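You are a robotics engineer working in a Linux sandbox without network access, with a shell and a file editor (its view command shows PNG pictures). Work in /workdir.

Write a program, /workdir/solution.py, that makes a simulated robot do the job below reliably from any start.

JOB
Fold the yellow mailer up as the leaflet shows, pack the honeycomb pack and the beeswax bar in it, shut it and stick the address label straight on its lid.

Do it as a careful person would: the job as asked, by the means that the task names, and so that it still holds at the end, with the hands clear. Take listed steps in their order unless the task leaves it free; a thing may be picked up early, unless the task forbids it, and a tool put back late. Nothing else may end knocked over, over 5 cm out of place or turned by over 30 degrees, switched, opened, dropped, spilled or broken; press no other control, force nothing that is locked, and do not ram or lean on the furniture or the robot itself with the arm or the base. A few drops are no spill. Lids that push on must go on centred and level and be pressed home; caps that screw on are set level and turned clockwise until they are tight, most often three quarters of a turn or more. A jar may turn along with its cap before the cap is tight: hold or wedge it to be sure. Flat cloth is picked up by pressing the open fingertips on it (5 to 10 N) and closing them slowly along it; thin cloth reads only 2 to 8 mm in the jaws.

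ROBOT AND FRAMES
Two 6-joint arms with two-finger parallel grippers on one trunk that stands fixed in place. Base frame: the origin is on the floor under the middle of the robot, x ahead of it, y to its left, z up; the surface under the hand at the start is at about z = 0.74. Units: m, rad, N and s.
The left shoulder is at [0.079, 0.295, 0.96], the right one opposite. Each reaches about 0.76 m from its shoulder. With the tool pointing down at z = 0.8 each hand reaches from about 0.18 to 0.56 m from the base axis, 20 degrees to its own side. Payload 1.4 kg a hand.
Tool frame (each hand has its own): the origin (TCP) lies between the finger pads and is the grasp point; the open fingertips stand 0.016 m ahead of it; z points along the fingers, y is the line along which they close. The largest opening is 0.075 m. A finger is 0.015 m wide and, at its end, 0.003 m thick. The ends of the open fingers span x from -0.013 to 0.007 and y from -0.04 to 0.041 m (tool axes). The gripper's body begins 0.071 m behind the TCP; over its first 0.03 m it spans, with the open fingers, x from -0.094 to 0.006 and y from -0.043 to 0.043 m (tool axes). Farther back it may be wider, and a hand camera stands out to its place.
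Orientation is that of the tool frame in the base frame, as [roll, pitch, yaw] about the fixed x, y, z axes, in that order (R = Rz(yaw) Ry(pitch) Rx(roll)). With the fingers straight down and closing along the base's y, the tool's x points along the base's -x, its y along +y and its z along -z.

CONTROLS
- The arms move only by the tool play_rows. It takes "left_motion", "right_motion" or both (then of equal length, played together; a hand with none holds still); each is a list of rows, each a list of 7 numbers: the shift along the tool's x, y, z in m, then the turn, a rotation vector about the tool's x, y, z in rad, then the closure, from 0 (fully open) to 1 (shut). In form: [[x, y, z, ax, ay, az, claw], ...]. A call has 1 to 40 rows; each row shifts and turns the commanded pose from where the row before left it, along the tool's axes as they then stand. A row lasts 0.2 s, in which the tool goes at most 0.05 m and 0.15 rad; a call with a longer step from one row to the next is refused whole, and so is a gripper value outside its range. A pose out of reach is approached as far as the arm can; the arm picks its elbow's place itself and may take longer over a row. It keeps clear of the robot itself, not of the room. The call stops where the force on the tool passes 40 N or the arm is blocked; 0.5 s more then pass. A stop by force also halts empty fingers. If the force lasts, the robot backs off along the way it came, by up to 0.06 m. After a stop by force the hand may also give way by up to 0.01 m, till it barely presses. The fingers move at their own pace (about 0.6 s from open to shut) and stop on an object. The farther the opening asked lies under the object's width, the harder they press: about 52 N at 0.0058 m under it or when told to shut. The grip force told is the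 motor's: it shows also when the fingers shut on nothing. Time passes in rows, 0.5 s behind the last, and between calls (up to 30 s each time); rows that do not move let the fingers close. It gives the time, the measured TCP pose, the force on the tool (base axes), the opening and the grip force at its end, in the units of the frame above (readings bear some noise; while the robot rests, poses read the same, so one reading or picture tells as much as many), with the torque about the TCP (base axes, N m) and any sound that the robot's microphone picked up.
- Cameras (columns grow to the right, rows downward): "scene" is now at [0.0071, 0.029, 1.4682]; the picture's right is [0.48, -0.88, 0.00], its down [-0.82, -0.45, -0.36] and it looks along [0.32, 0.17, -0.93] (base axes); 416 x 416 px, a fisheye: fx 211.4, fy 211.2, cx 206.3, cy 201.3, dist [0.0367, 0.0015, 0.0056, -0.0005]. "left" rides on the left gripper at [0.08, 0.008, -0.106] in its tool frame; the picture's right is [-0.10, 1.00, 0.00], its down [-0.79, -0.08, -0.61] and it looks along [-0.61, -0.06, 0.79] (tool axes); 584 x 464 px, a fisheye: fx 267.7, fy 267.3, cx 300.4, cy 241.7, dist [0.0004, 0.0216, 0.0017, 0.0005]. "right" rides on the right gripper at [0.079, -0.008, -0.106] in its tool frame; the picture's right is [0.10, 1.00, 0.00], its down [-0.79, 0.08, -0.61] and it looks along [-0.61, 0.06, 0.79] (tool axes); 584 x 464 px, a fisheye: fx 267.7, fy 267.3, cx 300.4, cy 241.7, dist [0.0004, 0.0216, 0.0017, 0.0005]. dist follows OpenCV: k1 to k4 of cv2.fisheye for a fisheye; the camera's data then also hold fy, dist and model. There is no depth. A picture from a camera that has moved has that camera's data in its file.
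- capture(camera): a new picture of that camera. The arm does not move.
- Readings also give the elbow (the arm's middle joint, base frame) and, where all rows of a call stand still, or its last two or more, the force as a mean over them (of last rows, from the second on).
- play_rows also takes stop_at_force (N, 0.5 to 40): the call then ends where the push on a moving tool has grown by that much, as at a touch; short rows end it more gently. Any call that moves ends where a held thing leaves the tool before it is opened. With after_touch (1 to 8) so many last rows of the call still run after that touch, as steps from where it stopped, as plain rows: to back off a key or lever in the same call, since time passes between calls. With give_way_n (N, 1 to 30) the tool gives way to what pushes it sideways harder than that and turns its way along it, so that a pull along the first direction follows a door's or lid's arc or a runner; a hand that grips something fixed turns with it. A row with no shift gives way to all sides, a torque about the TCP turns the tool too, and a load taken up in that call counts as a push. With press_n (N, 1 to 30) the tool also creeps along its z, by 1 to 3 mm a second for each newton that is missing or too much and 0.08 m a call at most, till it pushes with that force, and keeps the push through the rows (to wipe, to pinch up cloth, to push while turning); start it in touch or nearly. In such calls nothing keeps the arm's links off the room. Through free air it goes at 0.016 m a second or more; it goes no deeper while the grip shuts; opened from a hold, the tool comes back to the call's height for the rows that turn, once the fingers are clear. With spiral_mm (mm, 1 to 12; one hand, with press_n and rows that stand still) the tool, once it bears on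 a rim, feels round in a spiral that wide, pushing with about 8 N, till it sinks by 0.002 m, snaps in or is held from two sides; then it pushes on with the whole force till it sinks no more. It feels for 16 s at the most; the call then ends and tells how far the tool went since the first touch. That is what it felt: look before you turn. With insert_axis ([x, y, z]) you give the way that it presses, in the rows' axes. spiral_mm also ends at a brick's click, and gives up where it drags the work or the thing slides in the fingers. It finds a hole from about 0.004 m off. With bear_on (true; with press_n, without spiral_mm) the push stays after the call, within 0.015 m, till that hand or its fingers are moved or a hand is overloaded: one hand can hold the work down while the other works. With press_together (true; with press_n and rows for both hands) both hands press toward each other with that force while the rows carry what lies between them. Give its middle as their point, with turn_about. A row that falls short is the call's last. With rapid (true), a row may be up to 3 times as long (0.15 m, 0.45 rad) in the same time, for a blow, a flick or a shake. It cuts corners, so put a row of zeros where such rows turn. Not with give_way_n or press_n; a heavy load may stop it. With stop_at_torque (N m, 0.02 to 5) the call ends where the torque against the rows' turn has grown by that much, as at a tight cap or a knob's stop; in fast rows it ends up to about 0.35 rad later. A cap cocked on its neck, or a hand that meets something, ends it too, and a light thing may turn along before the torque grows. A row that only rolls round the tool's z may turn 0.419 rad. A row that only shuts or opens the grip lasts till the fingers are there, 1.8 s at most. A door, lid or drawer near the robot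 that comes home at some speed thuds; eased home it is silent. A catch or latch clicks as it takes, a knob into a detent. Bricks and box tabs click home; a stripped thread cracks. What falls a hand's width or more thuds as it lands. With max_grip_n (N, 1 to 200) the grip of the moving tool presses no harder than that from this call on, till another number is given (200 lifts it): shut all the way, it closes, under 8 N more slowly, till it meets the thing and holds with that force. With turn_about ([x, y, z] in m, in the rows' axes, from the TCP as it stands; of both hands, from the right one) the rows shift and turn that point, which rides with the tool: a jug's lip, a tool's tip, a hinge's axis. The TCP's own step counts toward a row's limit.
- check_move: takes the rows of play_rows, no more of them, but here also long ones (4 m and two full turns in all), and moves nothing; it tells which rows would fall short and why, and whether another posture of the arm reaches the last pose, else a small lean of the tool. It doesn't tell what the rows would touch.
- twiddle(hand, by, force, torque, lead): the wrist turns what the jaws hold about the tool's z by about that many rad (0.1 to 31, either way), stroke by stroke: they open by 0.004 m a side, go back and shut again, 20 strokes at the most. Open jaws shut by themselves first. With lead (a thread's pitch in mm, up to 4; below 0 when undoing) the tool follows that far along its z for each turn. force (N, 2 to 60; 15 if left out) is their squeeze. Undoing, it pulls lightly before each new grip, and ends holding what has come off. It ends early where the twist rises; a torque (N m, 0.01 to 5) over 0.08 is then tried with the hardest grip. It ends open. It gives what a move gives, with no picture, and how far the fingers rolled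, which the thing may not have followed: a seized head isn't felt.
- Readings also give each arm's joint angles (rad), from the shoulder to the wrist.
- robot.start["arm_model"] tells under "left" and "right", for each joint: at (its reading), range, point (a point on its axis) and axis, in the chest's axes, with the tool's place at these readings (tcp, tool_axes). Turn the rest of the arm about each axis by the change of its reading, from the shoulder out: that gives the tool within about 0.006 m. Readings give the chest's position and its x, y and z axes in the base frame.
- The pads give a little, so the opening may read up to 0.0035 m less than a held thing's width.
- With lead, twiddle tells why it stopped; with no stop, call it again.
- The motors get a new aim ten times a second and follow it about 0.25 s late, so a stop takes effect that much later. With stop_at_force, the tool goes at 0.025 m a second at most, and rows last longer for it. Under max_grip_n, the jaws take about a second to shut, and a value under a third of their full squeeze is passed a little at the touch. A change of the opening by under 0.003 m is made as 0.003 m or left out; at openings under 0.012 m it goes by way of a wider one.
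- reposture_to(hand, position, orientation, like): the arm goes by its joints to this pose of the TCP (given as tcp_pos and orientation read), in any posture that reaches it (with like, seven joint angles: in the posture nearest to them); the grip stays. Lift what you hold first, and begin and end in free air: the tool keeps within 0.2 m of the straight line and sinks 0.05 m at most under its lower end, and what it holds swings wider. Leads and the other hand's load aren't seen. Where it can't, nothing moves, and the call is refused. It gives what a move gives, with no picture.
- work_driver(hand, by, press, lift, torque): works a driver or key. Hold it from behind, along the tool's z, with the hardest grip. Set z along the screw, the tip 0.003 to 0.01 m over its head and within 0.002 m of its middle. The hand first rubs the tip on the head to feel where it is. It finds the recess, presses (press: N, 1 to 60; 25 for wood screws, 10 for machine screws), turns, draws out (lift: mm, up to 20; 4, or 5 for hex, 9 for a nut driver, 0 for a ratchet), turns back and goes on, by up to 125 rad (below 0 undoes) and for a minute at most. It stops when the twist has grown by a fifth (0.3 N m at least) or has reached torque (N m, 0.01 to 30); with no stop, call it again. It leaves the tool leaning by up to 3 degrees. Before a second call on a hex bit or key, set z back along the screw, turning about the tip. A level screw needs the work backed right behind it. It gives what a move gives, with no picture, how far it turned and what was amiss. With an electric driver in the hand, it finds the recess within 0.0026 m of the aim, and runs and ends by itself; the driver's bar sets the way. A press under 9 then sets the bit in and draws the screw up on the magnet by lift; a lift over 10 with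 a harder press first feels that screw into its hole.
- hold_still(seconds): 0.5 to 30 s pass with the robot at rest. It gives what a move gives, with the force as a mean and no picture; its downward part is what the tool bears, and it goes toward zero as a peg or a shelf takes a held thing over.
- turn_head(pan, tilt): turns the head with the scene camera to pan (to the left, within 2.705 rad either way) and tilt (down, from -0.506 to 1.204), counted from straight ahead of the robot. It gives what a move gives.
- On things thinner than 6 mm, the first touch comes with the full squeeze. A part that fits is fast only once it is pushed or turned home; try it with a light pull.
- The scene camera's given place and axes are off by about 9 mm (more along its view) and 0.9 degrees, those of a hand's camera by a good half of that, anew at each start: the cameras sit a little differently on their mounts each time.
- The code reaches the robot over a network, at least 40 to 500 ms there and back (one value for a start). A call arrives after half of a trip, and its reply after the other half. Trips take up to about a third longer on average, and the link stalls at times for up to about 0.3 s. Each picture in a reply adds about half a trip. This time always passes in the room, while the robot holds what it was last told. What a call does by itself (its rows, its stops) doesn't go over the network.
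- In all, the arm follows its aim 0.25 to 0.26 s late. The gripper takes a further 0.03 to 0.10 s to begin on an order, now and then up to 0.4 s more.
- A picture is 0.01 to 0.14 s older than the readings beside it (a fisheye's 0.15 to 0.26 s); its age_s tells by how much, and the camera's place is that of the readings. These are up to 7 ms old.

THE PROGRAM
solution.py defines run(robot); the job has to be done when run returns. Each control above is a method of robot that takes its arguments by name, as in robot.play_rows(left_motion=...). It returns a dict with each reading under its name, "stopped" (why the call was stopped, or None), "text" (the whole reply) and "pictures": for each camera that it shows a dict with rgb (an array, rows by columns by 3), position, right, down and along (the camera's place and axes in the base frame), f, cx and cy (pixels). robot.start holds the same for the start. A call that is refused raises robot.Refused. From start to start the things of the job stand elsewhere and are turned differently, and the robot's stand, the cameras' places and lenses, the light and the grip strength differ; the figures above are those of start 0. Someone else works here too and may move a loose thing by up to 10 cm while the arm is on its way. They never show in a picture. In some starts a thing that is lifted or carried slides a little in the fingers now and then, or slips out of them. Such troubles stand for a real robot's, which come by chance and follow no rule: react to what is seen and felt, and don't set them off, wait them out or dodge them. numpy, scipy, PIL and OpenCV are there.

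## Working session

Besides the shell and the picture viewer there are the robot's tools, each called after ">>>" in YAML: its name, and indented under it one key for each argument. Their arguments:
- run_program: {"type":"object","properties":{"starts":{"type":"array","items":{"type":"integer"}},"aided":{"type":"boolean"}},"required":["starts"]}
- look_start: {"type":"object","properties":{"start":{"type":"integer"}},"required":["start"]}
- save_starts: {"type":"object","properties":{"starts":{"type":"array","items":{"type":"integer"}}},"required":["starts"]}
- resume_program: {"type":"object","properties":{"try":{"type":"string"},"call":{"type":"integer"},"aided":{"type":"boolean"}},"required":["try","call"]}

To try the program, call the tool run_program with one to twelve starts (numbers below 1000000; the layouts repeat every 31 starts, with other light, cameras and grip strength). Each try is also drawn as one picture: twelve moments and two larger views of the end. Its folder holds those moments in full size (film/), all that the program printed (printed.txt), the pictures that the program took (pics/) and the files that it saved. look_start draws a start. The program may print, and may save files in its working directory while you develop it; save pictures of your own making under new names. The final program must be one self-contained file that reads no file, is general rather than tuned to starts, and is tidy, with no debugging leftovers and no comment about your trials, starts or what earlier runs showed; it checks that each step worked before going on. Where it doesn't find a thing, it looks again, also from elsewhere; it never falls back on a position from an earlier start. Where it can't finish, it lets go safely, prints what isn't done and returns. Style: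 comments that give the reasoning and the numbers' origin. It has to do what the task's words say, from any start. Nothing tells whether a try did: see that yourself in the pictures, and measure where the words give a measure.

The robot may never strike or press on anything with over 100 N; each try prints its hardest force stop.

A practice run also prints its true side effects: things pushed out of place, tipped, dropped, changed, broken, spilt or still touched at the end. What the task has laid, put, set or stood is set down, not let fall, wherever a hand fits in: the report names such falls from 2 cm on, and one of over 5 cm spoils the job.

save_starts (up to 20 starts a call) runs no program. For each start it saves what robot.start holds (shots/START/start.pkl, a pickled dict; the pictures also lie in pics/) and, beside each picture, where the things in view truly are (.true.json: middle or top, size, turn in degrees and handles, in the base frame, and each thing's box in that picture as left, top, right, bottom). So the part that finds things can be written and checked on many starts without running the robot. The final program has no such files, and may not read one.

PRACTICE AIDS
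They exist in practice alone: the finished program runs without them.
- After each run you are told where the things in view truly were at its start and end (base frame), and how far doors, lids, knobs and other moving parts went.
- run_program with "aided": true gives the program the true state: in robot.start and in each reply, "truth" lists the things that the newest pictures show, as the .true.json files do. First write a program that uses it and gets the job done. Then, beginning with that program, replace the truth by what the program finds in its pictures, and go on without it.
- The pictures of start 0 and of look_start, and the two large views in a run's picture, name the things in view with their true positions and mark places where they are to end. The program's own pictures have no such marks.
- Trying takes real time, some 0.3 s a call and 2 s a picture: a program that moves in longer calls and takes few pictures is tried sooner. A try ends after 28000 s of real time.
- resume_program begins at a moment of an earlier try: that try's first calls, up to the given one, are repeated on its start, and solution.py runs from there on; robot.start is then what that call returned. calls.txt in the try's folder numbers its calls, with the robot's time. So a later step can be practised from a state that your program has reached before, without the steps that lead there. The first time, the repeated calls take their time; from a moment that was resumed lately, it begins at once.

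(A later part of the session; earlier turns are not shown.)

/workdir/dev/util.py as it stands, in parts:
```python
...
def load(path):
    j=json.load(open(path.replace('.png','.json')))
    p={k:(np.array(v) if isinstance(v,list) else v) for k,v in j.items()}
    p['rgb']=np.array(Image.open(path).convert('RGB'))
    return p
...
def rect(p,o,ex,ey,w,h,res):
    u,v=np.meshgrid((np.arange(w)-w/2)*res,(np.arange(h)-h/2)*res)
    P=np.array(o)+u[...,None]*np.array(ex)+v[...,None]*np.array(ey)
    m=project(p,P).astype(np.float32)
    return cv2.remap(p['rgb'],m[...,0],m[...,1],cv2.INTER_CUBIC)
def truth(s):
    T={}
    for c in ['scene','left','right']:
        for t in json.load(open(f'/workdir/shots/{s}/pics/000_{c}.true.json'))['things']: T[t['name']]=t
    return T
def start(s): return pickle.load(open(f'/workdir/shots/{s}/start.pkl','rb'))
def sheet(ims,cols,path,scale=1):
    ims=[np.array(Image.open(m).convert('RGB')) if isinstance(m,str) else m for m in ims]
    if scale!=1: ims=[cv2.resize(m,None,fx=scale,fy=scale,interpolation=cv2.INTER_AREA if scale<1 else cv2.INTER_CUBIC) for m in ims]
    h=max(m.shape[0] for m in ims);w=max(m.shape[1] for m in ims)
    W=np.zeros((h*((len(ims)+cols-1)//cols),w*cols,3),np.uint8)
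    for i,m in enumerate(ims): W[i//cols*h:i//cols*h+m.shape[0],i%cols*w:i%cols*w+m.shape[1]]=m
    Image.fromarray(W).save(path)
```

View /workdir/v.png

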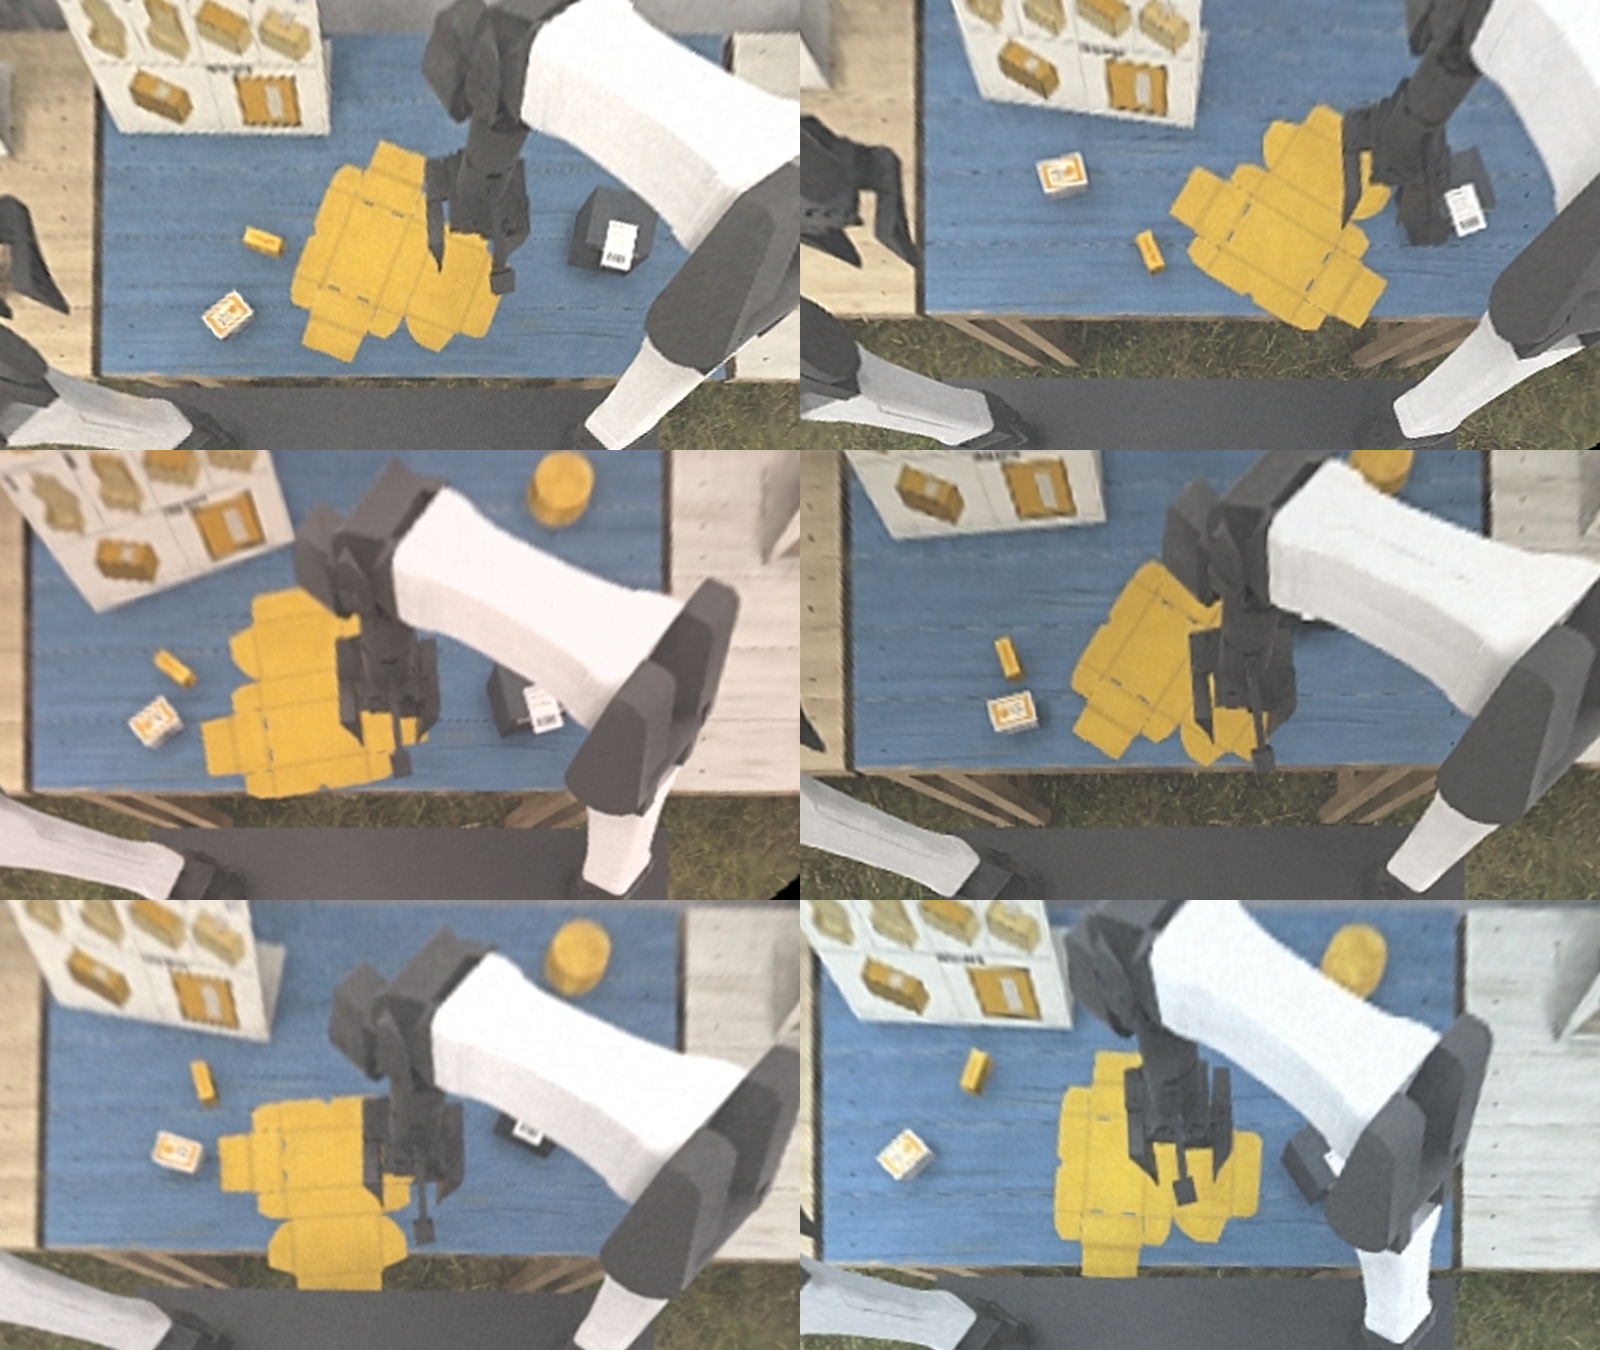

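```bash
cd /workdir; cat > dev/base0.py <<'E'
import numpy as np, time, os, sys
from scipy.spatial.transform import Rotation as Rot
def R_of(o): return Rot.from_euler('xyz',o).as_matrix()
DOWN=np.array([[-1,0,0],[0,1,0],[0,0,-1.]])
def Rz(a): return Rot.from_rotvec([0,0,a]).as_matrix()
def Ry(a): return Rot.from_rotvec([0,a,0]).as_matrix()
def Rx(a): return Rot.from_rotvec([a,0,0]).as_matrix()
class B:
    def __init__(s,robot):
        s.r=robot; s.last=robot.start
        s.cmd={h:(np.array(s.last[h+'_tcp_pos']),R_of(s.last[h+'_orientation'])) for h in('left','right')}
        s.claw={'left':0,'right':0}
    def rows(s,h,p,R,claw,n):
        p0,R0=s.cmd[h]; rv=Rot.from_matrix(R0.T@R).as_rotvec()/n
        out=[]
        for i in range(n):
            Ri=R0@Rot.from_rotvec(rv*i).as_matrix()
            out.append([*map(float,Ri.T@(p-p0)/n),*map(float,rv),claw])
        s.cmd[h]=(p,R); return out
    def go(s,step=0.04,**kw):
        T={h:kw.pop(h) for h in('left','right') if h in kw}
        n=1
        for h,t in T.items():
            p0,R0=s.cmd[h]
            n=max(n,int(np.ceil(np.linalg.norm(np.array(t[0])-p0)/step)),int(np.ceil(Rot.from_matrix(R0.T@t[1]).magnitude()/0.14)))
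        a={}
        for h,t in T.items():
            if len(t)>2: s.claw[h]=t[2]
            a[h+'_motion']=s.rows(h,np.array(t[0],float),t[1],s.claw[h],n)
        s.last=s.r.play_rows(**a,**kw)
        return s.last
E
cat dev/base0.py > solution.py; cat >> solution.py <<'E'
def run(robot):
    print(os.getcwd(), sys.version, dir(robot))
    b=B(robot)
    print(robot.start['truth'])
    r=b.go(left=([0.40,0.30,1.0],Ry(-1.2)@DOWN), right=([0.33,-0.39,0.95],DOWN))
    print(r['text']); print(r['pictures'].keys())
    r=robot.capture(camera='left'); print(r['text'])
    robot.capture(camera='right')
    robot.capture(camera='scene')
    r=b.go(left=([0.52,0.38,0.96],Ry(-1.2)@DOWN), right=([0.30,-0.39,0.84],Ry(-1.0)@DOWN))
    print(r['text'])
    robot.capture(camera='left');robot.capture(camera='right')
    r=b.go(left=([0.52,0.22,0.96],Ry(-1.2)@DOWN), right=([0.36,-0.40,0.87],Ry(-0.3)@DOWN))
    robot.capture(camera='left');robot.capture(camera='right')
    r=b.go(left=([0.52,0.30,0.85],Ry(-1.2)@DOWN))
    robot.capture(camera='left')
    print(r['truth'])
E
```

```text
(no output)
```

>>> run_program:
  starts: [5]
  aided: true

```text
start 5: the program ran to its end; ended at 9 s after 12 calls; force stops 0; side effects: none; picture: runs/004_start5/film.png
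truly, at the start (base frame, m): yellow mailer middle [0.462, 0.065, 0.741], turned 159.0 degrees; honeycomb pack middle [0.324, 0.332, 0.753], turned 130.0 degrees; yellow mailer inside top [0.46, 0.061, 0.743], turned 159.0 degrees; beeswax bar middle [0.475, 0.266, 0.75], turned 71.0 degrees; address label middle [0.432, -0.396, 0.815], turned -102.0 degrees; yellow mailer right lid wing middle [0.298, -0.06, 0.741], turned to 0.0 degrees (shut 90.0, open 0.0); yellow mailer lid middle [0.399, -0.098, 0.741], turned to -0.0 degrees (shut 90.0, open 0.0); yellow mailer tuck flap middle [0.37, -0.175, 0.741], turned to -0.0 degrees (shut 90.0, open 0.0); yellow mailer right back ear middle [0.318, 0.027, 0.741], turned to 0.0 degrees (shut 90.0, open 0.0); yellow mailer back wall middle [0.43, -0.017, 0.741], turned to -0.0 degrees (shut 90.0, open 0.0); yellow mailer left lid wing middle [0.5, -0.138, 0.741], turned to 0.0 degrees (shut 90.0, open 0.0); yellow mailer right outer wall middle [0.343, 0.111, 0.741], turned to -0.0 degrees (shut 90.0, open 0.0); yellow mailer right wall top middle [0.312, 0.122, 0.741], turned to 0.0 degrees (shut 90.0, open 0.0); yellow mailer left back ear middle [0.544, -0.059, 0.741], turned to 0.0 degrees (shut 90.0, open 0.0); yellow mailer right inner wall middle [0.283, 0.134, 0.741], turned to 0.0 degrees (shut 90.0, open 0.0); yellow mailer left outer wall middle [0.581, 0.019, 0.741], turned to -0.0 degrees (shut 90.0, open 0.0)
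truly, at the end (base frame, m): yellow mailer middle [0.462, 0.065, 0.741], turned 159.0 degrees; honeycomb pack middle [0.324, 0.332, 0.753], turned 130.0 degrees; yellow mailer inside top [0.46, 0.061, 0.743], turned 159.0 degrees; beeswax bar middle [0.475, 0.266, 0.75], turned 71.0 degrees; address label middle [0.432, -0.396, 0.815], turned -102.0 degrees; label feeder middle [0.474, -0.404, 0.777], turned -102.0 degrees; yellow mailer front wall middle [0.493, 0.147, 0.741], turned to 0.0 degrees (shut 90.0, open 0.0); yellow mailer right front ear middle [0.38, 0.189, 0.741], turned to -0.0 degrees (shut 90.0, open 0.0); yellow mailer left front ear middle [0.606, 0.103, 0.741], turned to -0.0 degrees (shut 90.0, open 0.0); yellow mailer tuck flap middle [0.37, -0.175, 0.741], turned to -0.0 degrees (shut 90.0, open 0.0); mailer leaflet middle [0.796, 0.348, 0.873], turned -91.0 degrees; yellow mailer right outer wall middle [0.343, 0.111, 0.741], turned to -0.0 degrees (shut 90.0, open 0.0); yellow mailer right wall top middle [0.312, 0.122, 0.741], turned to 0.0 degrees (shut 90.0, open 0.0); yellow mailer right inner wall middle [0.283, 0.134, 0.741], turned to 0.0 degrees (shut 90.0, open 0.0); yellow mailer left outer wall middle [0.581, 0.019, 0.741], turned to -0.0 degrees (shut 90.0, open 0.0); yellow mailer left lid wing middle [0.5, -0.138, 0.741], turned to 0.0 degrees (shut 90.0, open 0.0)
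truly, parts that move: yellow mailer right lid wing turns from 90 (shut) to 0 (open) degrees: 0 at the start, 0 to 0 on the way, 0 at the end; yellow mailer lid turns from 90 (shut) to 0 (open) degrees: -0 at the start, -0 to -0 on the way, -0 at the end; yellow mailer tuck flap turns from 90 (shut) to 0 (open) degrees: -0 at the start, -0 to -0 on the way, -0 at the end; yellow mailer right back ear turns from 90 (shut) to 0 (open) degrees: 0 at the start, 0 to 0 on the way, 0 at the end; yellow mailer back wall turns from 90 (shut) to 0 (open) degrees: -0 at the start, -0 to -0 on the way, -0 at the end; yellow mailer left lid wing turns from 90 (shut) to 0 (open) degrees: 0 at the start, 0 to 0 on the way, 0 at the end; yellow mailer right outer wall turns from 90 (shut) to 0 (open) degrees: -0 at the start, -0 to -0 on the way, -0 at the end; yellow mailer right wall top turns from 90 (shut) to 0 (open) degrees: 0 at the start, 0 to 0 on the way, 0 at the end
[0.152, 0.091], 'yaw': 159.0}, {'name': 'beeswax bar', 'centre': [0.475, 0.266, 0.75], 'size': [0.075, 0.032, 0.02], 'yaw': 71.0, 'tilt': 0, 'foot_top_z': [0.74, 0.76]}, {'name': 'address label', 'centre': [0.432, -0.396, 0.815], 'size': [0.05, 0.08, 0.0], 'yaw': -102.0, 'tilt': 0, 'foot_top_z': [0.815, 0.816]}, {'name': 'label feeder', 'centre': [0.474, -0.404, 0.777], 'size': [0.12, 0.118, 0.075], 'yaw': -102.0, 'tilt': 0, 'foot_top_z': [0.74, 0.815]}, {'name': 'yellow mailer front wall', 'centre': [0.493, 0.147, 0.741], 'moves': 'turns', 'axis': [0.93, -0.36, 0.0], 'pivot': [0.483, 0.12, 0.741], 'now': 0.0, 'shut_open': [90.0, 0.0]}, {'name': 'yellow mailer right front ear', 'centre': [0.38, 0.189, 0.741], 'handles': [[0.359, 0.193, 0.741]], 'moves': 'turns', 'axis': [0.36, 0.93, 0.0], 'pivot': [0.405, 0.182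, 0.741], 'now': -0.0, 'shut_open': [90.0, 0.0]}, {'name': 'yellow mailer left front ear', 'centre': [0.606, 0.103, 0.741], 'handles': [[0.624, 0.091, 0.741]], 'moves': 'turns', 'axis': [-0.36, -0.93, 0.0], 'pivot': [0.582, 0.114, 0.741], 'now': -0.0, 'shut_open': [90.0, 0.0]}, {'name': 'yellow mailer tuck flap', 'centre': [0.37, -0.175, 0.741], 'handles': [[0.363, -0.192, 0.741]], 'moves': 'turns', 'axis': [-0.93, 0.36, 0.0], 'pivot': [0.379, -0.151, 0.741], 'now': -0.0, 'shut_open': [90.0, 0.0]}, {'name': 'mailer leaflet', 'centre': [0.796, 0.348, 0.873], 'size': [0.42, 0.193, 0.265], 'yaw': -91.0, 'tilt': 0, 'foot_top_z': [0.74, 1.005]}, {'name': 'yellow mailer right outer wall', 'centre': [0.343, 0.111, 0.741], 'moves': 'turns', 'axis': [0.36, 0.93, 0.0], 'pivot': [0.37, 0.1, 0.741], 'now': -0.0, 'shut_open': [90.0, 0.0]}, {'name': 'yellow mailer right wall top', 'centre': [0.312, 0.122, 0.741], 'moves': 'turns', 'axis': [0.36, 0.93, 0.0], 'pivot': [0.316, 0.121, 0.741], 'now': 0.0, 'shut_open': [90.0, 0.0]}, {'name': 'yellow mailer right inner wall', 'centre': [0.283, 0.134, 0.741], 'handles': [[0.263, 0.141, 0.741]], 'moves': 'turns', 'axis': [0.36, 0.93, 0.0], 'pivot': [0.309, 0.123, 0.741], 'now': 0.0, 'shut_open': [90.0, 0.0]}, {'name': 'yellow mailer left outer wall', 'centre': [0.581, 0.019, 0.741], 'moves': 'turns', 'axis': [-0.36, -0.93, 0.0], 'pivot': [0.553, 0.03, 0.741], 'now': -0.0, 'shut_open': [90.0, 0.0]}, {'name': 'yellow mailer left lid wing', 'centre': [0.5, -0.138, 0.741], 'handles': [[0.514, -0.157, 0.741]], 'moves': 'turns', 'axis': [-0.36, -0.93, 0.0], 'pivot': [0.481, -0.128, 0.741], 'now': 0.0, 'shut_open': [90.0, 0.0]}]
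```

```bash
cd /workdir; ls runs/004_start5 runs/004_start5/pics | head -70; cut -c1-400 runs/004_start5/printed.txt | head -50; cat runs/004_start5/calls.txt | cut -c1-200
```

```text
runs/004_start5:
calls.txt
film
film.png
pics
printed.txt
solution.py

runs/004_start5/pics:
000_left.json
000_left.png
000_right.json
000_right.png
000_scene.json
000_scene.png
002_left.json
002_left.png
003_right.json
003_right.png
004_scene.json
004_scene.png
006_left.json
006_left.png
007_right.json
007_right.png
009_left.json
009_left.png
010_right.json
010_right.png
013_left.json
013_left.png
/workdir/runs/004_start5 3.13.15 (main, Aug  5 2026, 12:25:43) [GCC 15.3.0] ['Refused', '__class__', '__delattr__', '__dict__', '__dir__', '__doc__', '__eq__', '__firstlineno__', '__format__', '__ge__', '__getattr__', '__getattribute__', '__getstate__', '__gt__', '__hash__', '__init__', '__init_subclass__', '__le__', '__lt__', '__module__', '__ne__', '__new__', '__reduce__', '__reduce_ex__', '__re
[{'name': 'yellow mailer', 'centre': [0.462, 0.065, 0.741], 'size': [0.196, 0.118, 0.003], 'yaw': 159.0, 'tilt': 0, 'foot_top_z': [0.74, 0.743]}, {'name': 'honeycomb pack', 'centre': [0.324, 0.332, 0.753], 'size': [0.084, 0.057, 0.027], 'yaw': 130.0, 'tilt': 0, 'foot_top_z': [0.74, 0.767]}, {'name': 'yellow mailer inside', 'top': [0.46, 0.061, 0.743], 'size': [0.152, 0.091], 'yaw': 159.0}, {'name'
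time: 2.4
left_tcp_pos: [0.3988, 0.2994, 0.9997]
left_orientation: [3.121, 1.196, 3.115]
left_wrist_force: [0.3, 0.3, 1.6]
left_torque: [0.05, 0.06, -0.05]
left_grip_width: 0.0749
left_finger_force: 0.1
left_joint angles: [0.002, -0.532, 0.0, 2.578, -0.101, 1.569, -0.009]
left_elbow: [-0.0542, 0.3, 1.1879]
right_tcp_pos: [0.329, -0.391, 0.9506]
right_orientation: [-3.136, 0.0, 3.136]
right_wrist_force: [-3.0, 1.9, -1.6]
right_torque: [-0.04, -0.03, -0.05]
right_grip_width: 0.0749
right_finger_force: 0.0
right_joint angles: [-0.281, 0.209, 0.0, 1.709, 1.222, 1.576, -0.276]
right_elbow: [0.1318, -0.321, 1.218]
left joints allow a turn about the tool's z of: [2.094, -2.094]
right joints allow a turn about the tool's z of: [2.443, -1.745]
chest position: [0.0001, 0.0001, 0.96]
chest axes: [[1.0, 0.0, 0.0], [0.0, 1.0, 0.0], [0.0, 0.0, 1.0]]
head pan, tilt: [0.367, 1.054]
dict_keys([])
taken
time: 5.1
left_tcp_pos: [0.5192, 0.3794, 0.9583]
left_orientation: [-3.128, 1.192, -3.122]
left_wrist_force: [-4.9, -1.2, 0.5]
left_torque: [-0.05, 0.05, 0.02]
left_grip_width: 0.0749
left_finger_force: 0.2
left_joint angles: [-0.241, 0.106, 0.0, 2.264, -0.41, 1.353, -0.084]
left_elbow: [0.1069, 0.3109, 1.2219]
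right_tcp_pos: [0.3039, -0.3901, 0.8564]
right_orientation: [3.14, 0.845, 3.137]
right_wrist_force: [2.4, -0.3, 1.1]
right_torque: [-0.03, 0.05, -0.07]
right_grip_width: 0.0749
right_finger_force: 0.1
right_joint angles: [-0.545, -0.386, 0.0, 2.841, -0.082, 1.176, -0.379]
right_elbow: [-0.0079, -0.2588, 1.2048]
right hand out of reach, approached as far as the arm can: row 8 (row 8: the arm would meet the robot's body; short by 0.014 m and 0.122 rad)
left joints allow a turn about the tool's z of: [1.92, -2.094]
right joints allow a turn about the tool's z of: [2.618, -1.396]
chest position: [0.0001, 0.0001, 0.96]
chest axes: [[1.0, 0.0, 0.0], [0.0, 1.0, 0.0], [0.0, 0.0, 1.0]]
head pan, tilt: [0.367, 1.054]
[{'name': 'yellow mailer', 'centre': [0.462, 0.065, 0.741], 'size': [0.196, 0.118, 0.003], 'yaw': 159.0, 'tilt': 0, 'foot_top_z': [0.74, 0.743]}, {'name': 'honeycomb pack', 'centre': [0.324, 0.332, 0.753], 'size': [0.084, 0.057, 0.027], 'yaw': 130.0, 'tilt': 0, 'foot_top_z': [0.74, 0.767]}, {'name': 'yellow mailer inside', 'top': [0.46, 0.061, 0.743], 'size': [0.152, 0.091], 'yaw': 159.0}, {'name'
1 2.4 s play_rows
2 2.5 s capture
3 2.7 s capture
4 2.8 s capture
5 5.1 s play_rows
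6 5.2 s capture
7 5.4 s capture
8 7.1 s play_rows
9 7.2 s capture
10 7.3 s capture
11 8.8 s play_rows
12 8.9 s capture
```

```bash
cd /workdir/dev; python3 -c "
from util import *
d='/workdir/runs/004_start5/pics/'
ims=[cv2.rotate(load(d+n+'.png')['rgb'],cv2.ROTATE_180) for n in ['002_left','006_left','009_left','013_left','003_right','007_right']]
sheet(ims,3,'/workdir/v.png')
"
```

```text
(no output)
```

View /workdir/v.png

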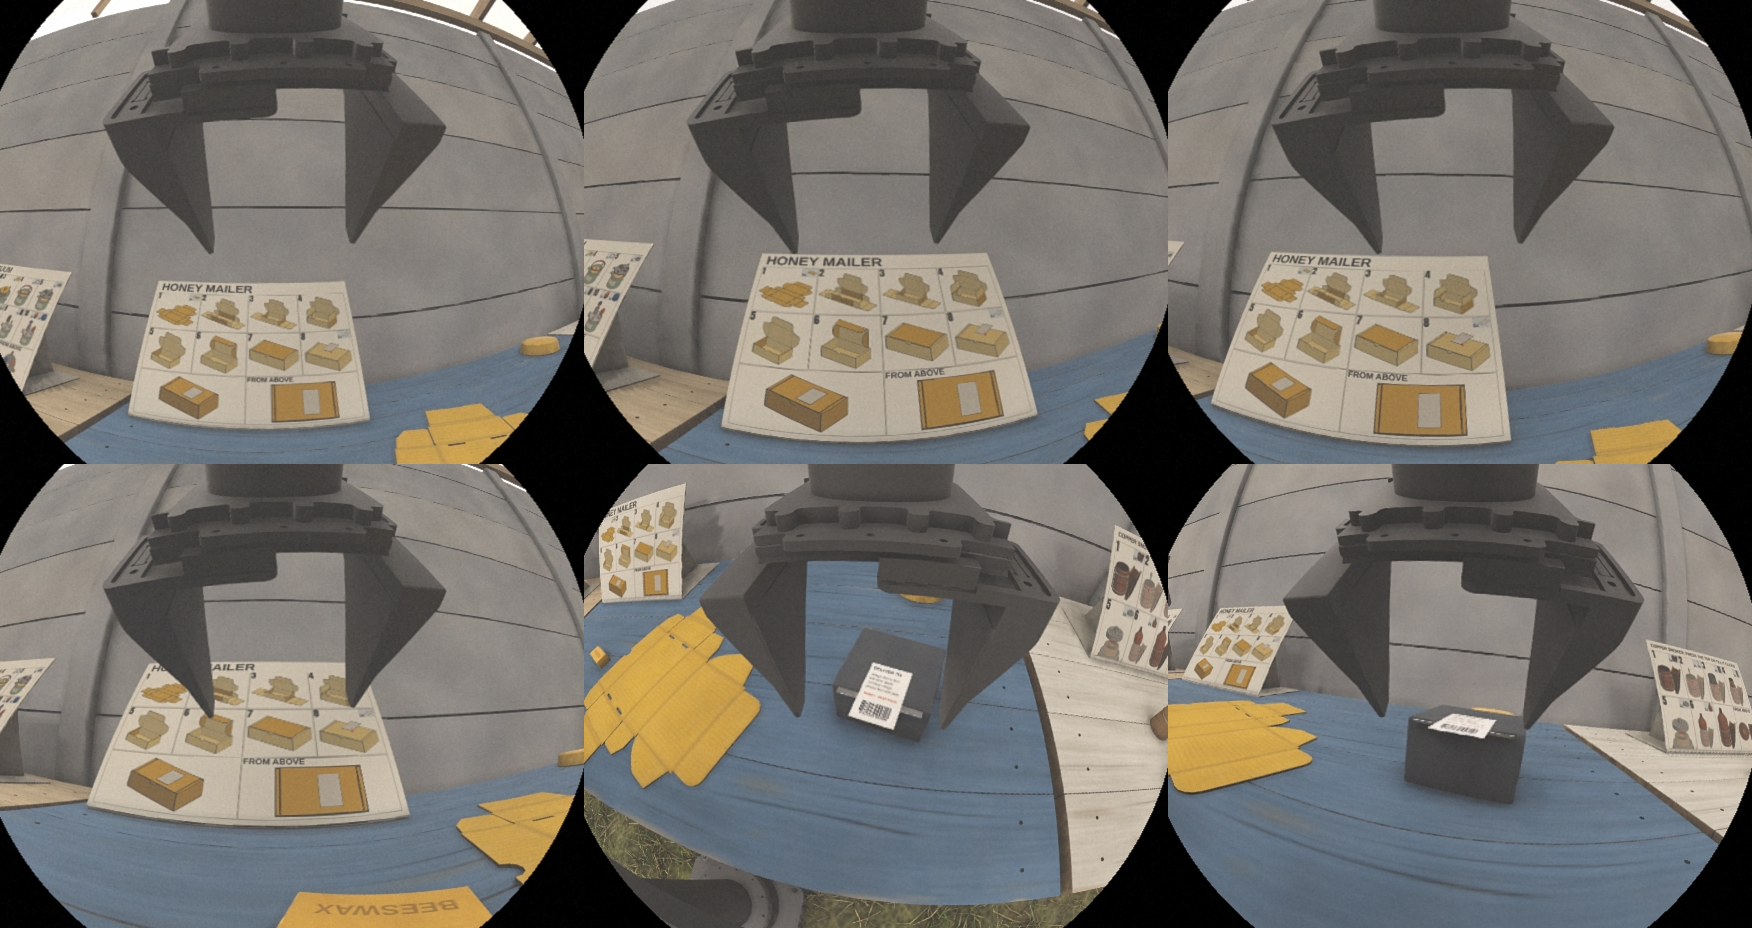

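```bash
cd /workdir; cat dev/base0.py > solution.py; cat >> solution.py <<'E'
def run(robot):
    b=B(robot)
    r=b.go(left=([0.45,0.35,1.0],Ry(-1.2)@DOWN), right=([0.36,-0.39,0.90],DOWN))
    for z in (1.0,0.90,0.83):
        for y in (0.50,0.40,0.30,0.20):
            x=0.70+(z-0.74)*0.5-0.045
            r=b.go(left=([x,y,z],Ry(-1.1)@DOWN))
            print(r['left_tcp_pos'],r['stopped'])
            robot.capture(camera='left')
    b.go(left=([0.5,0.35,1.0],Ry(-1.0)@DOWN),right=([0.46,-0.40,0.85],Rz(-0.2)@DOWN))
    robot.capture(camera='right')
    b.go(right=([0.42,-0.50,0.83],Rz(1.2)@Ry(-1.2)@DOWN))
    robot.capture(camera='right')
    b.go(right=([0.42,-0.50,0.87],Rz(1.2)@Ry(-1.3)@DOWN))
    robot.capture(camera='right')
E
```

```text
(no output)
```

>>> run_program:
  starts: [5]

```text
start 5: the program ran to its end; ended at 30 s after 31 calls; force stops 0; side effects: none; picture: runs/005_start5/film.png
truly, at the start (base frame, m): yellow mailer middle [0.462, 0.065, 0.741], turned 159.0 degrees; honeycomb pack middle [0.324, 0.332, 0.753], turned 130.0 degrees; yellow mailer inside top [0.46, 0.061, 0.743], turned 159.0 degrees; beeswax bar middle [0.475, 0.266, 0.75], turned 71.0 degrees; address label middle [0.432, -0.396, 0.815], turned -102.0 degrees; yellow mailer right lid wing middle [0.298, -0.06, 0.741], turned to 0.0 degrees (shut 90.0, open 0.0); yellow mailer lid middle [0.399, -0.098, 0.741], turned to -0.0 degrees (shut 90.0, open 0.0); yellow mailer tuck flap middle [0.37, -0.175, 0.741], turned to -0.0 degrees (shut 90.0, open 0.0); yellow mailer right back ear middle [0.318, 0.027, 0.741], turned to 0.0 degrees (shut 90.0, open 0.0); yellow mailer back wall middle [0.43, -0.017, 0.741], turned to -0.0 degrees (shut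 90.0, open 0.0); yellow mailer left lid wing middle [0.5, -0.138, 0.741], turned to 0.0 degrees (shut 90.0, open 0.0); yellow mailer right outer wall middle [0.343, 0.111, 0.741], turned to -0.0 degrees (shut 90.0, open 0.0); yellow mailer right wall top middle [0.312, 0.122, 0.741], turned to 0.0 degrees (shut 90.0, open 0.0); yellow mailer left back ear middle [0.544, -0.059, 0.741], turned to 0.0 degrees (shut 90.0, open 0.0); yellow mailer right inner wall middle [0.283, 0.134, 0.741], turned to 0.0 degrees (shut 90.0, open 0.0); yellow mailer left outer wall middle [0.581, 0.019, 0.741], turned to -0.0 degrees (shut 90.0, open 0.0)
truly, at the end (base frame, m): yellow mailer middle [0.462, 0.065, 0.741], turned 159.0 degrees; honeycomb pack middle [0.324, 0.332, 0.753], turned 130.0 degrees; yellow mailer inside top [0.46, 0.061, 0.743], turned 159.0 degrees; beeswax bar middle [0.475, 0.266, 0.75], turned 71.0 degrees; address label middle [0.432, -0.396, 0.815], turned -102.0 degrees; label feeder middle [0.474, -0.404, 0.777], turned -102.0 degrees; yellow mailer right front ear middle [0.38, 0.189, 0.741], turned to -0.0 degrees (shut 90.0, open 0.0); yellow mailer front wall middle [0.493, 0.147, 0.741], turned to 0.0 degrees (shut 90.0, open 0.0); yellow mailer tuck flap middle [0.37, -0.175, 0.741], turned to -0.0 degrees (shut 90.0, open 0.0); yellow mailer right outer wall middle [0.343, 0.111, 0.741], turned to -0.0 degrees (shut 90.0, open 0.0); yellow mailer right wall top middle [0.312, 0.122, 0.741], turned to 0.0 degrees (shut 90.0, open 0.0); yellow mailer right inner wall middle [0.283, 0.134, 0.741], turned to 0.0 degrees (shut 90.0, open 0.0); yellow mailer left lid wing middle [0.5, -0.138, 0.741], turned to 0.0 degrees (shut 90.0, open 0.0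); beeswax cake middle [0.79, -0.45, 0.756], turned -90.0 degrees; yellow mailer left front ear middle [0.606, 0.103, 0.741], turned to -0.0 degrees (shut 90.0, open 0.0); mailer leaflet middle [0.796, 0.348, 0.873], turned -91.0 degrees
truly, parts that move: yellow mailer right lid wing turns from 90 (shut) to 0 (open) degrees: 0 at the start, 0 to 0 on the way, 0 at the end; yellow mailer lid turns from 90 (shut) to 0 (open) degrees: -0 at the start, -0 to -0 on the way, -0 at the end; yellow mailer tuck flap turns from 90 (shut) to 0 (open) degrees: -0 at the start, -0 to -0 on the way, -0 at the end; yellow mailer right back ear turns from 90 (shut) to 0 (open) degrees: 0 at the start, 0 to 0 on the way, 0 at the end; yellow mailer back wall turns from 90 (shut) to 0 (open) degrees: -0 at the start, -0 to -0 on the way, -0 at the end; yellow mailer left lid wing turns from 90 (shut) to 0 (open) degrees: 0 at the start, 0 to 0 on the way, 0 at the end; yellow mailer right outer wall turns from 90 (shut) to 0 (open) degrees: -0 at the start, -0 to -0 on the way, -0 at the end; yellow mailer right wall top turns from 90 (shut) to 0 (open) degrees: 0 at the start, 0 to 0 on the way, 0 at the end
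[0.7304, 0.4745, 1.0021] None
[0.729, 0.3749, 0.9971] None
[0.7291, 0.2753, 0.997] None
[0.73, 0.1756, 1.0016] None
[0.6804, 0.4738, 0.899] None
[0.6817, 0.3749, 0.8961] None
[0.6798, 0.2752, 0.8962] None
[0.6812, 0.1754, 0.9013] None
[0.6481, 0.4748, 0.8315] None
[0.6467, 0.376, 0.8251] None
[0.6472, 0.2758, 0.825] None
[0.6479, 0.1759, 0.8301] None
```

```bash
cd /workdir/dev; ls ../runs/005_start5/pics | grep png | tr '\n' ' '; python3 -c "
from util import *
import glob
fs=sorted(glob.glob('/workdir/runs/005_start5/pics/*_left.png'))[1:]
a=np.radians(-1)
up=np.array([np.sin(0.47),0,np.cos(0.47)])
ims=[]
for f in fs[0:4]+fs[4:8]:
    p=load(f)
    y=p['position'][1]
    z=0.93 if f in fs[0:4] else 0.84
    ims.append(rect(p,[0.703+(z-0.74)*0.508,y,z],[0,-1,0],-up,800,560,0.00025))
sheet([ims[0],ims[1],ims[2],ims[3]],2,'/workdir/v.png')
sheet([ims[4],ims[5],ims[6],ims[7]],2,'/workdir/v2.png')
"
```

```text
000_left.png 000_right.png 000_scene.png 004_left.png 006_left.png 008_left.png 010_left.png 013_left.png 015_left.png 017_left.png 019_left.png 022_left.png 024_left.png 026_left.png 028_left.png 031_right.png 033_right.png 035_right.png 
```

View /workdir/v.png

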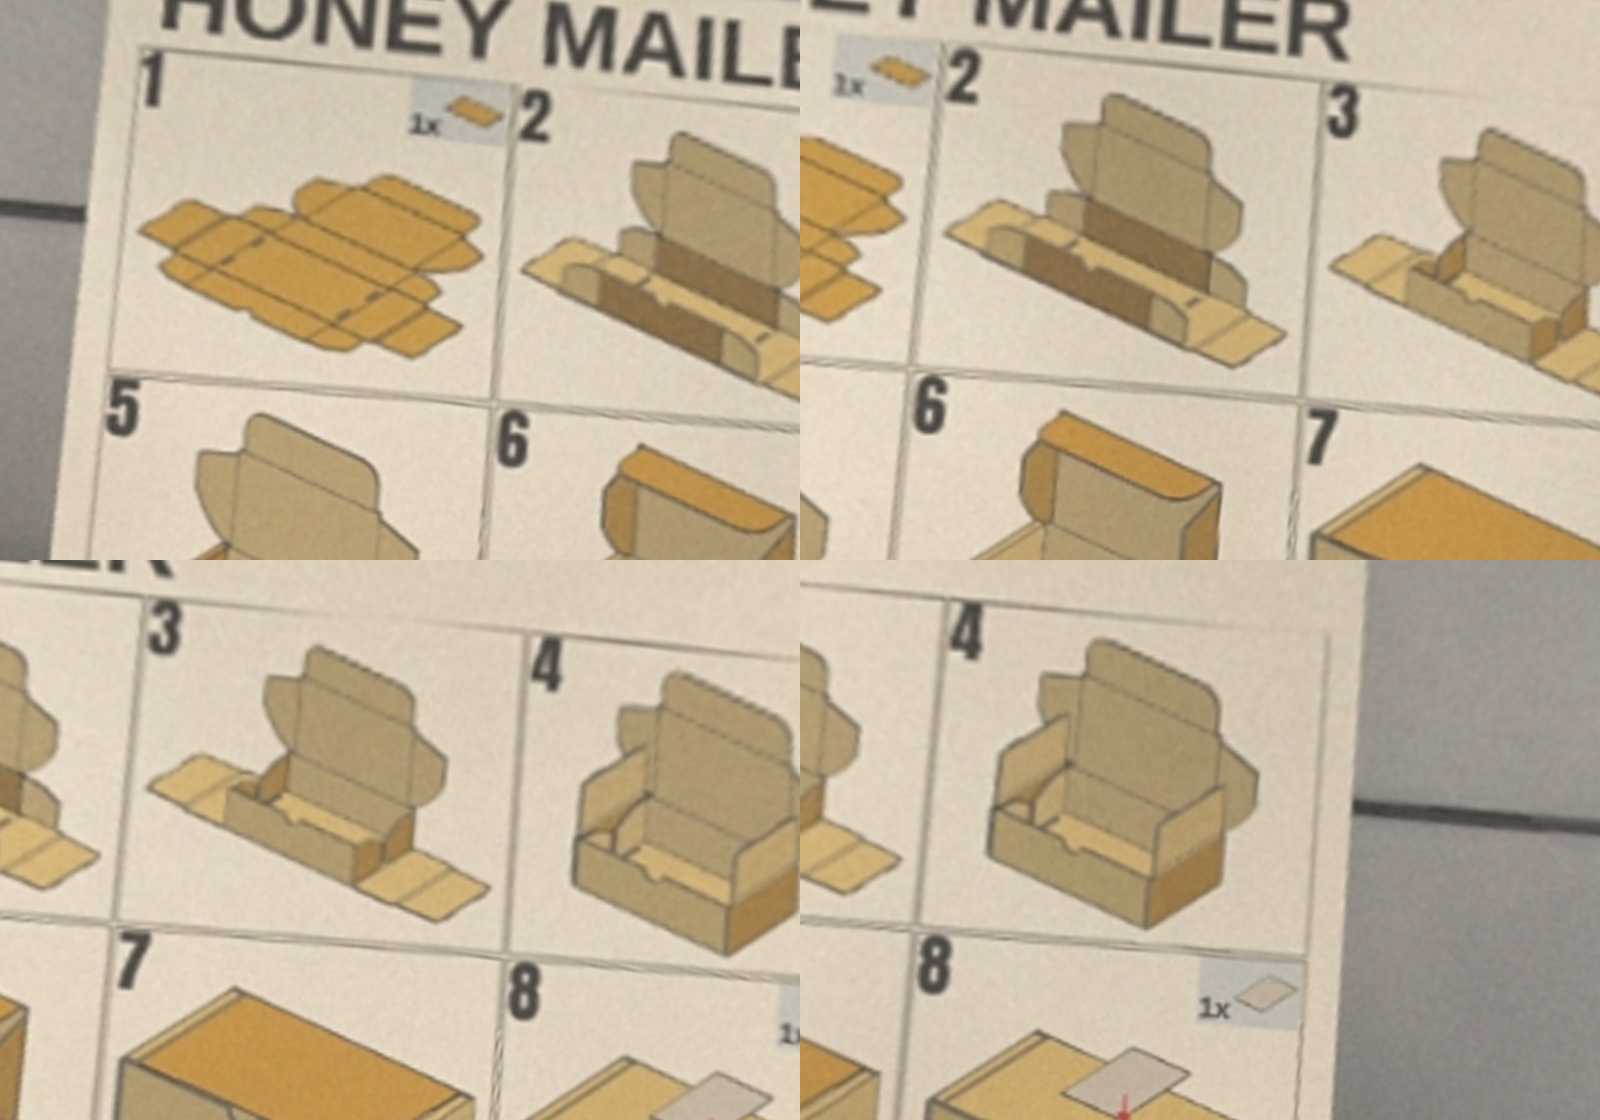

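View /workdir/v2.png

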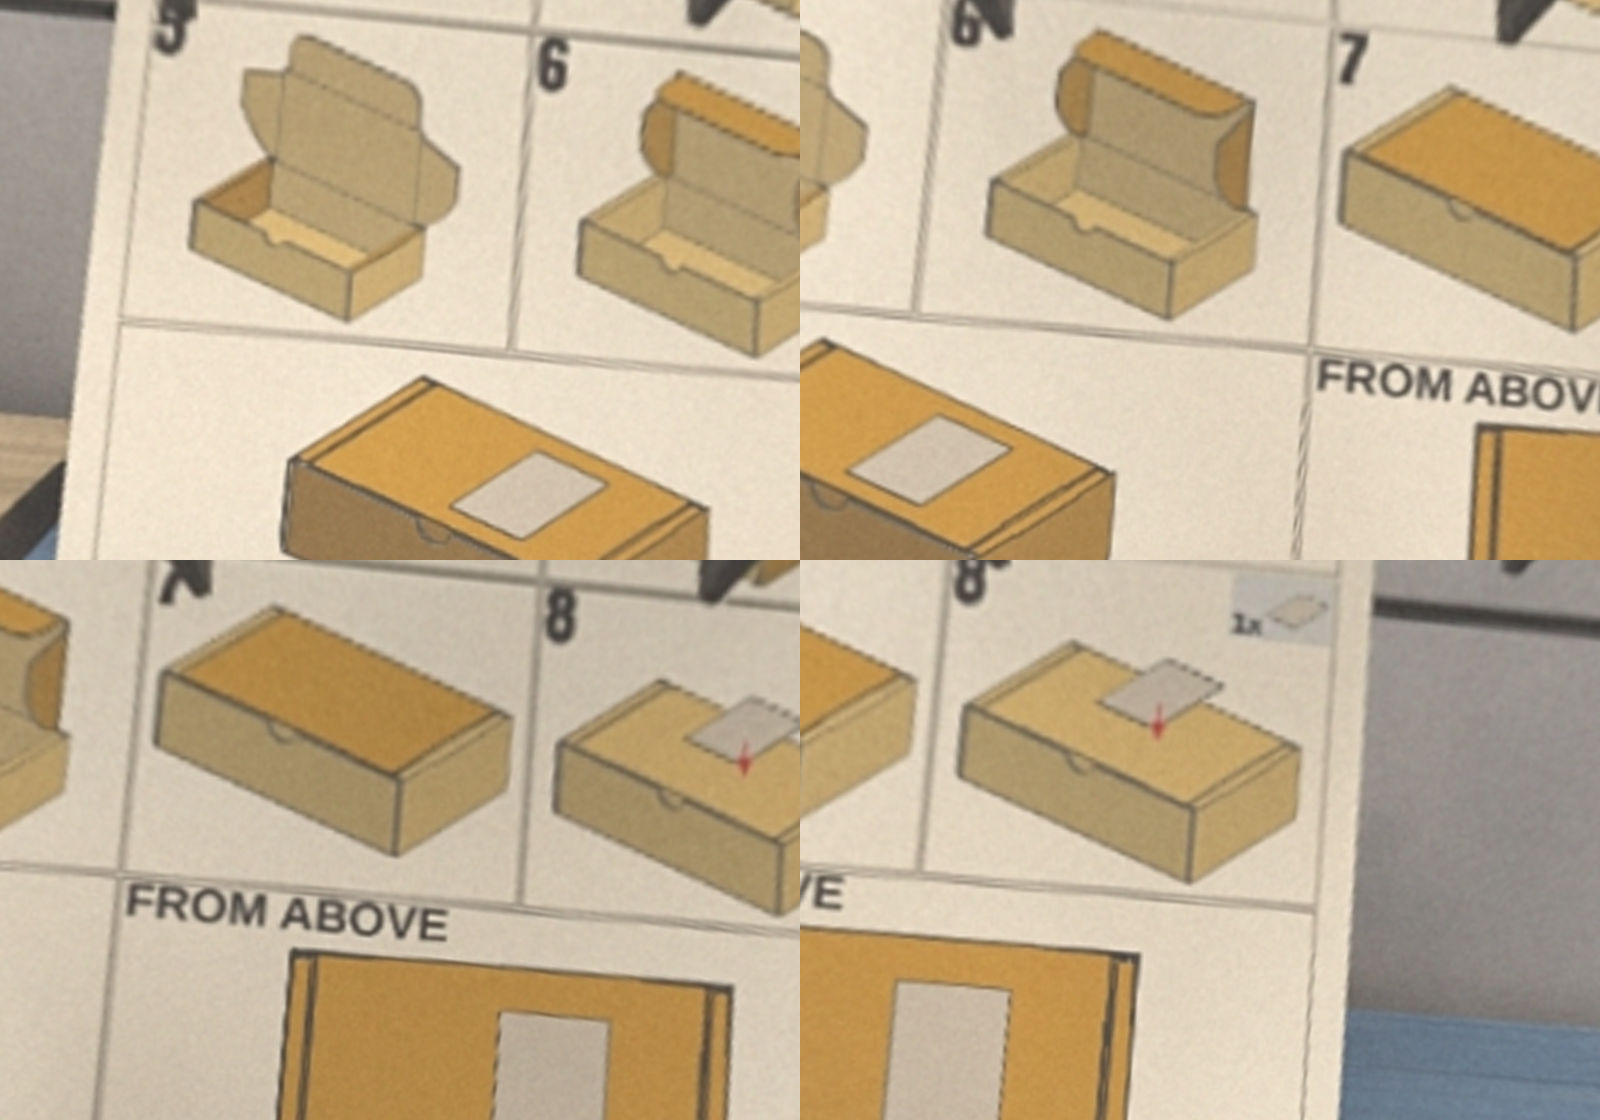

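```bash
cd /workdir/dev; python3 -c "
from util import *
import glob
d='/workdir/runs/005_start5/pics/'
up=np.array([np.sin(0.47),0,np.cos(0.47)])
p=load(d+'026_left.png');z=0.775
a=rect(p,[0.703+(z-0.74)*0.508,0.25,z],[0,-1,0],-up,584,464,0.0003)
ims=[a]+[cv2.rotate(load(d+n+'.png')['rgb'],cv2.ROTATE_180) for n in ['031_right','033_right','035_right']]
sheet(ims,2,'/workdir/v.png',1.3)
import collections
# blank geometry in the mailer frame
G=collections.defaultdict(list)
for s in range(31):
    T=truth(s);m=T['yellow mailer']
    ax=T.get('yellow mailer front wall')
    # yaw from far-apart parts
    if 'yellow mailer tuck flap' not in T or ax is None: continue
    v=np.array(T['yellow mailer tuck flap']['centre'])-ax['centre'];v[2]=0;v/=np.linalg.norm(v)
    R=np.array([[v[1],v[0],0],[-v[0],v[1],0],[0,0,1]])
    c=np.array(m['centre']);c[2]=0.74
    for n,t in T.items():
        if 'mailer' in n:
            for k in ('centre','pivot','top'):
                if k in t: G[n,k].append(R.T@(t[k]-c))
            if 'handles' in t: G[n,'h'].append(R.T@(t['handles'][0]-c))
            if 'axis' in t: G[n,'axis'].append(R.T@(t['axis'])/1000)
    if s<3: print(np.degrees(np.arctan2(R[1,0],R[0,0])),m['yaw'])
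names=sorted(set(k[0] for k in G))
for n in names: print(n[7:],*[f'{k[1]}={np.round(np.mean(v,0)*1000,1)}' for k,v in G.items() if k[0]==n])
"
```

```text
177.3447070134671 177.0
158.26016575003183 158.0
mailer centre=[0. 0. 1.]
mailer back wall centre=[-0.1 88.3  1. ] pivot=[-0.1 59.3  1. ] axis=[1. 0. 0.]
mailer front wall centre=[  0.1 -87.6   1. ] pivot=[  0.  -58.9   1. ] axis=[-1. -0.  0.]
mailer inside top=[-0.2  3.9  3. ]
mailer left back ear centre=[-121.2   87.1    1. ] pivot=[-94.7  89.1   1. ] h=[-141.9   83.     1. ] axis=[-0.  1.  0.]
mailer left front ear centre=[-120.8  -86.6    1. ] pivot=[-94.7 -88.4   1. ] h=[-141.8  -82.5    1. ] axis=[-0.  1.  0.]
mailer left inner wall centre=[-191.6    0.3    1. ] pivot=[-162.9    0.5    1. ] h=[-212.1    0.3    1. ] axis=[-0.  1.  0.]
mailer left lid wing centre=[-108.   175.8    1. ] pivot=[-86.9 172.9   1. ] h=[-127.9  188.3    1. ] axis=[-0.  1.  0.]
mailer left outer wall centre=[-127.2    0.5    1. ] pivot=[-98.1   0.3   1. ] axis=[-0.  1.  0.]
mailer left wall top centre=[-159.8    0.3    1. ] pivot=[-156.1    0.2    1. ] axis=[-0.  1.  0.]
mailer lid centre=[  0.  174.6   1. ] pivot=[-1.000e-01  1.171e+02  1.000e+00] axis=[1. 0. 0.]
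mailer right back ear centre=[120.8  86.7   1. ] pivot=[95.  88.5  1. ] h=[141.5  82.5   1. ] axis=[-0. -1.  0.]
mailer right front ear centre=[121.1 -86.9   1. ] pivot=[ 94.5 -89.    1. ] h=[142.  -82.9   1. ] axis=[-0. -1.  0.]
mailer right inner wall centre=[ 1.914e+02 -1.000e-01  1.000e+00] pivot=[163.   -0.6   1. ] h=[212.2  -0.3   1. ] axis=[-0. -1.  0.]
mailer right lid wing centre=[108.1 175.7   1. ] pivot=[ 87.  172.5   1. ] h=[127.8 188.2   1. ] axis=[-0. -1.  0.]
mailer right outer wall centre=[127.1  -0.    1. ] pivot=[98.2 -0.6  1. ] axis=[-0. -1.  0.]
mailer right wall top centre=[159.3  -0.3   1. ] pivot=[156.2   0.    1. ] axis=[-0. -1.  0.]
mailer tuck flap centre=[1.000e-01 2.573e+02 1.000e+00] pivot=[  0.  231.7   1. ] h=[ -0.  274.8   1. ] axis=[1. 0. 0.]
```

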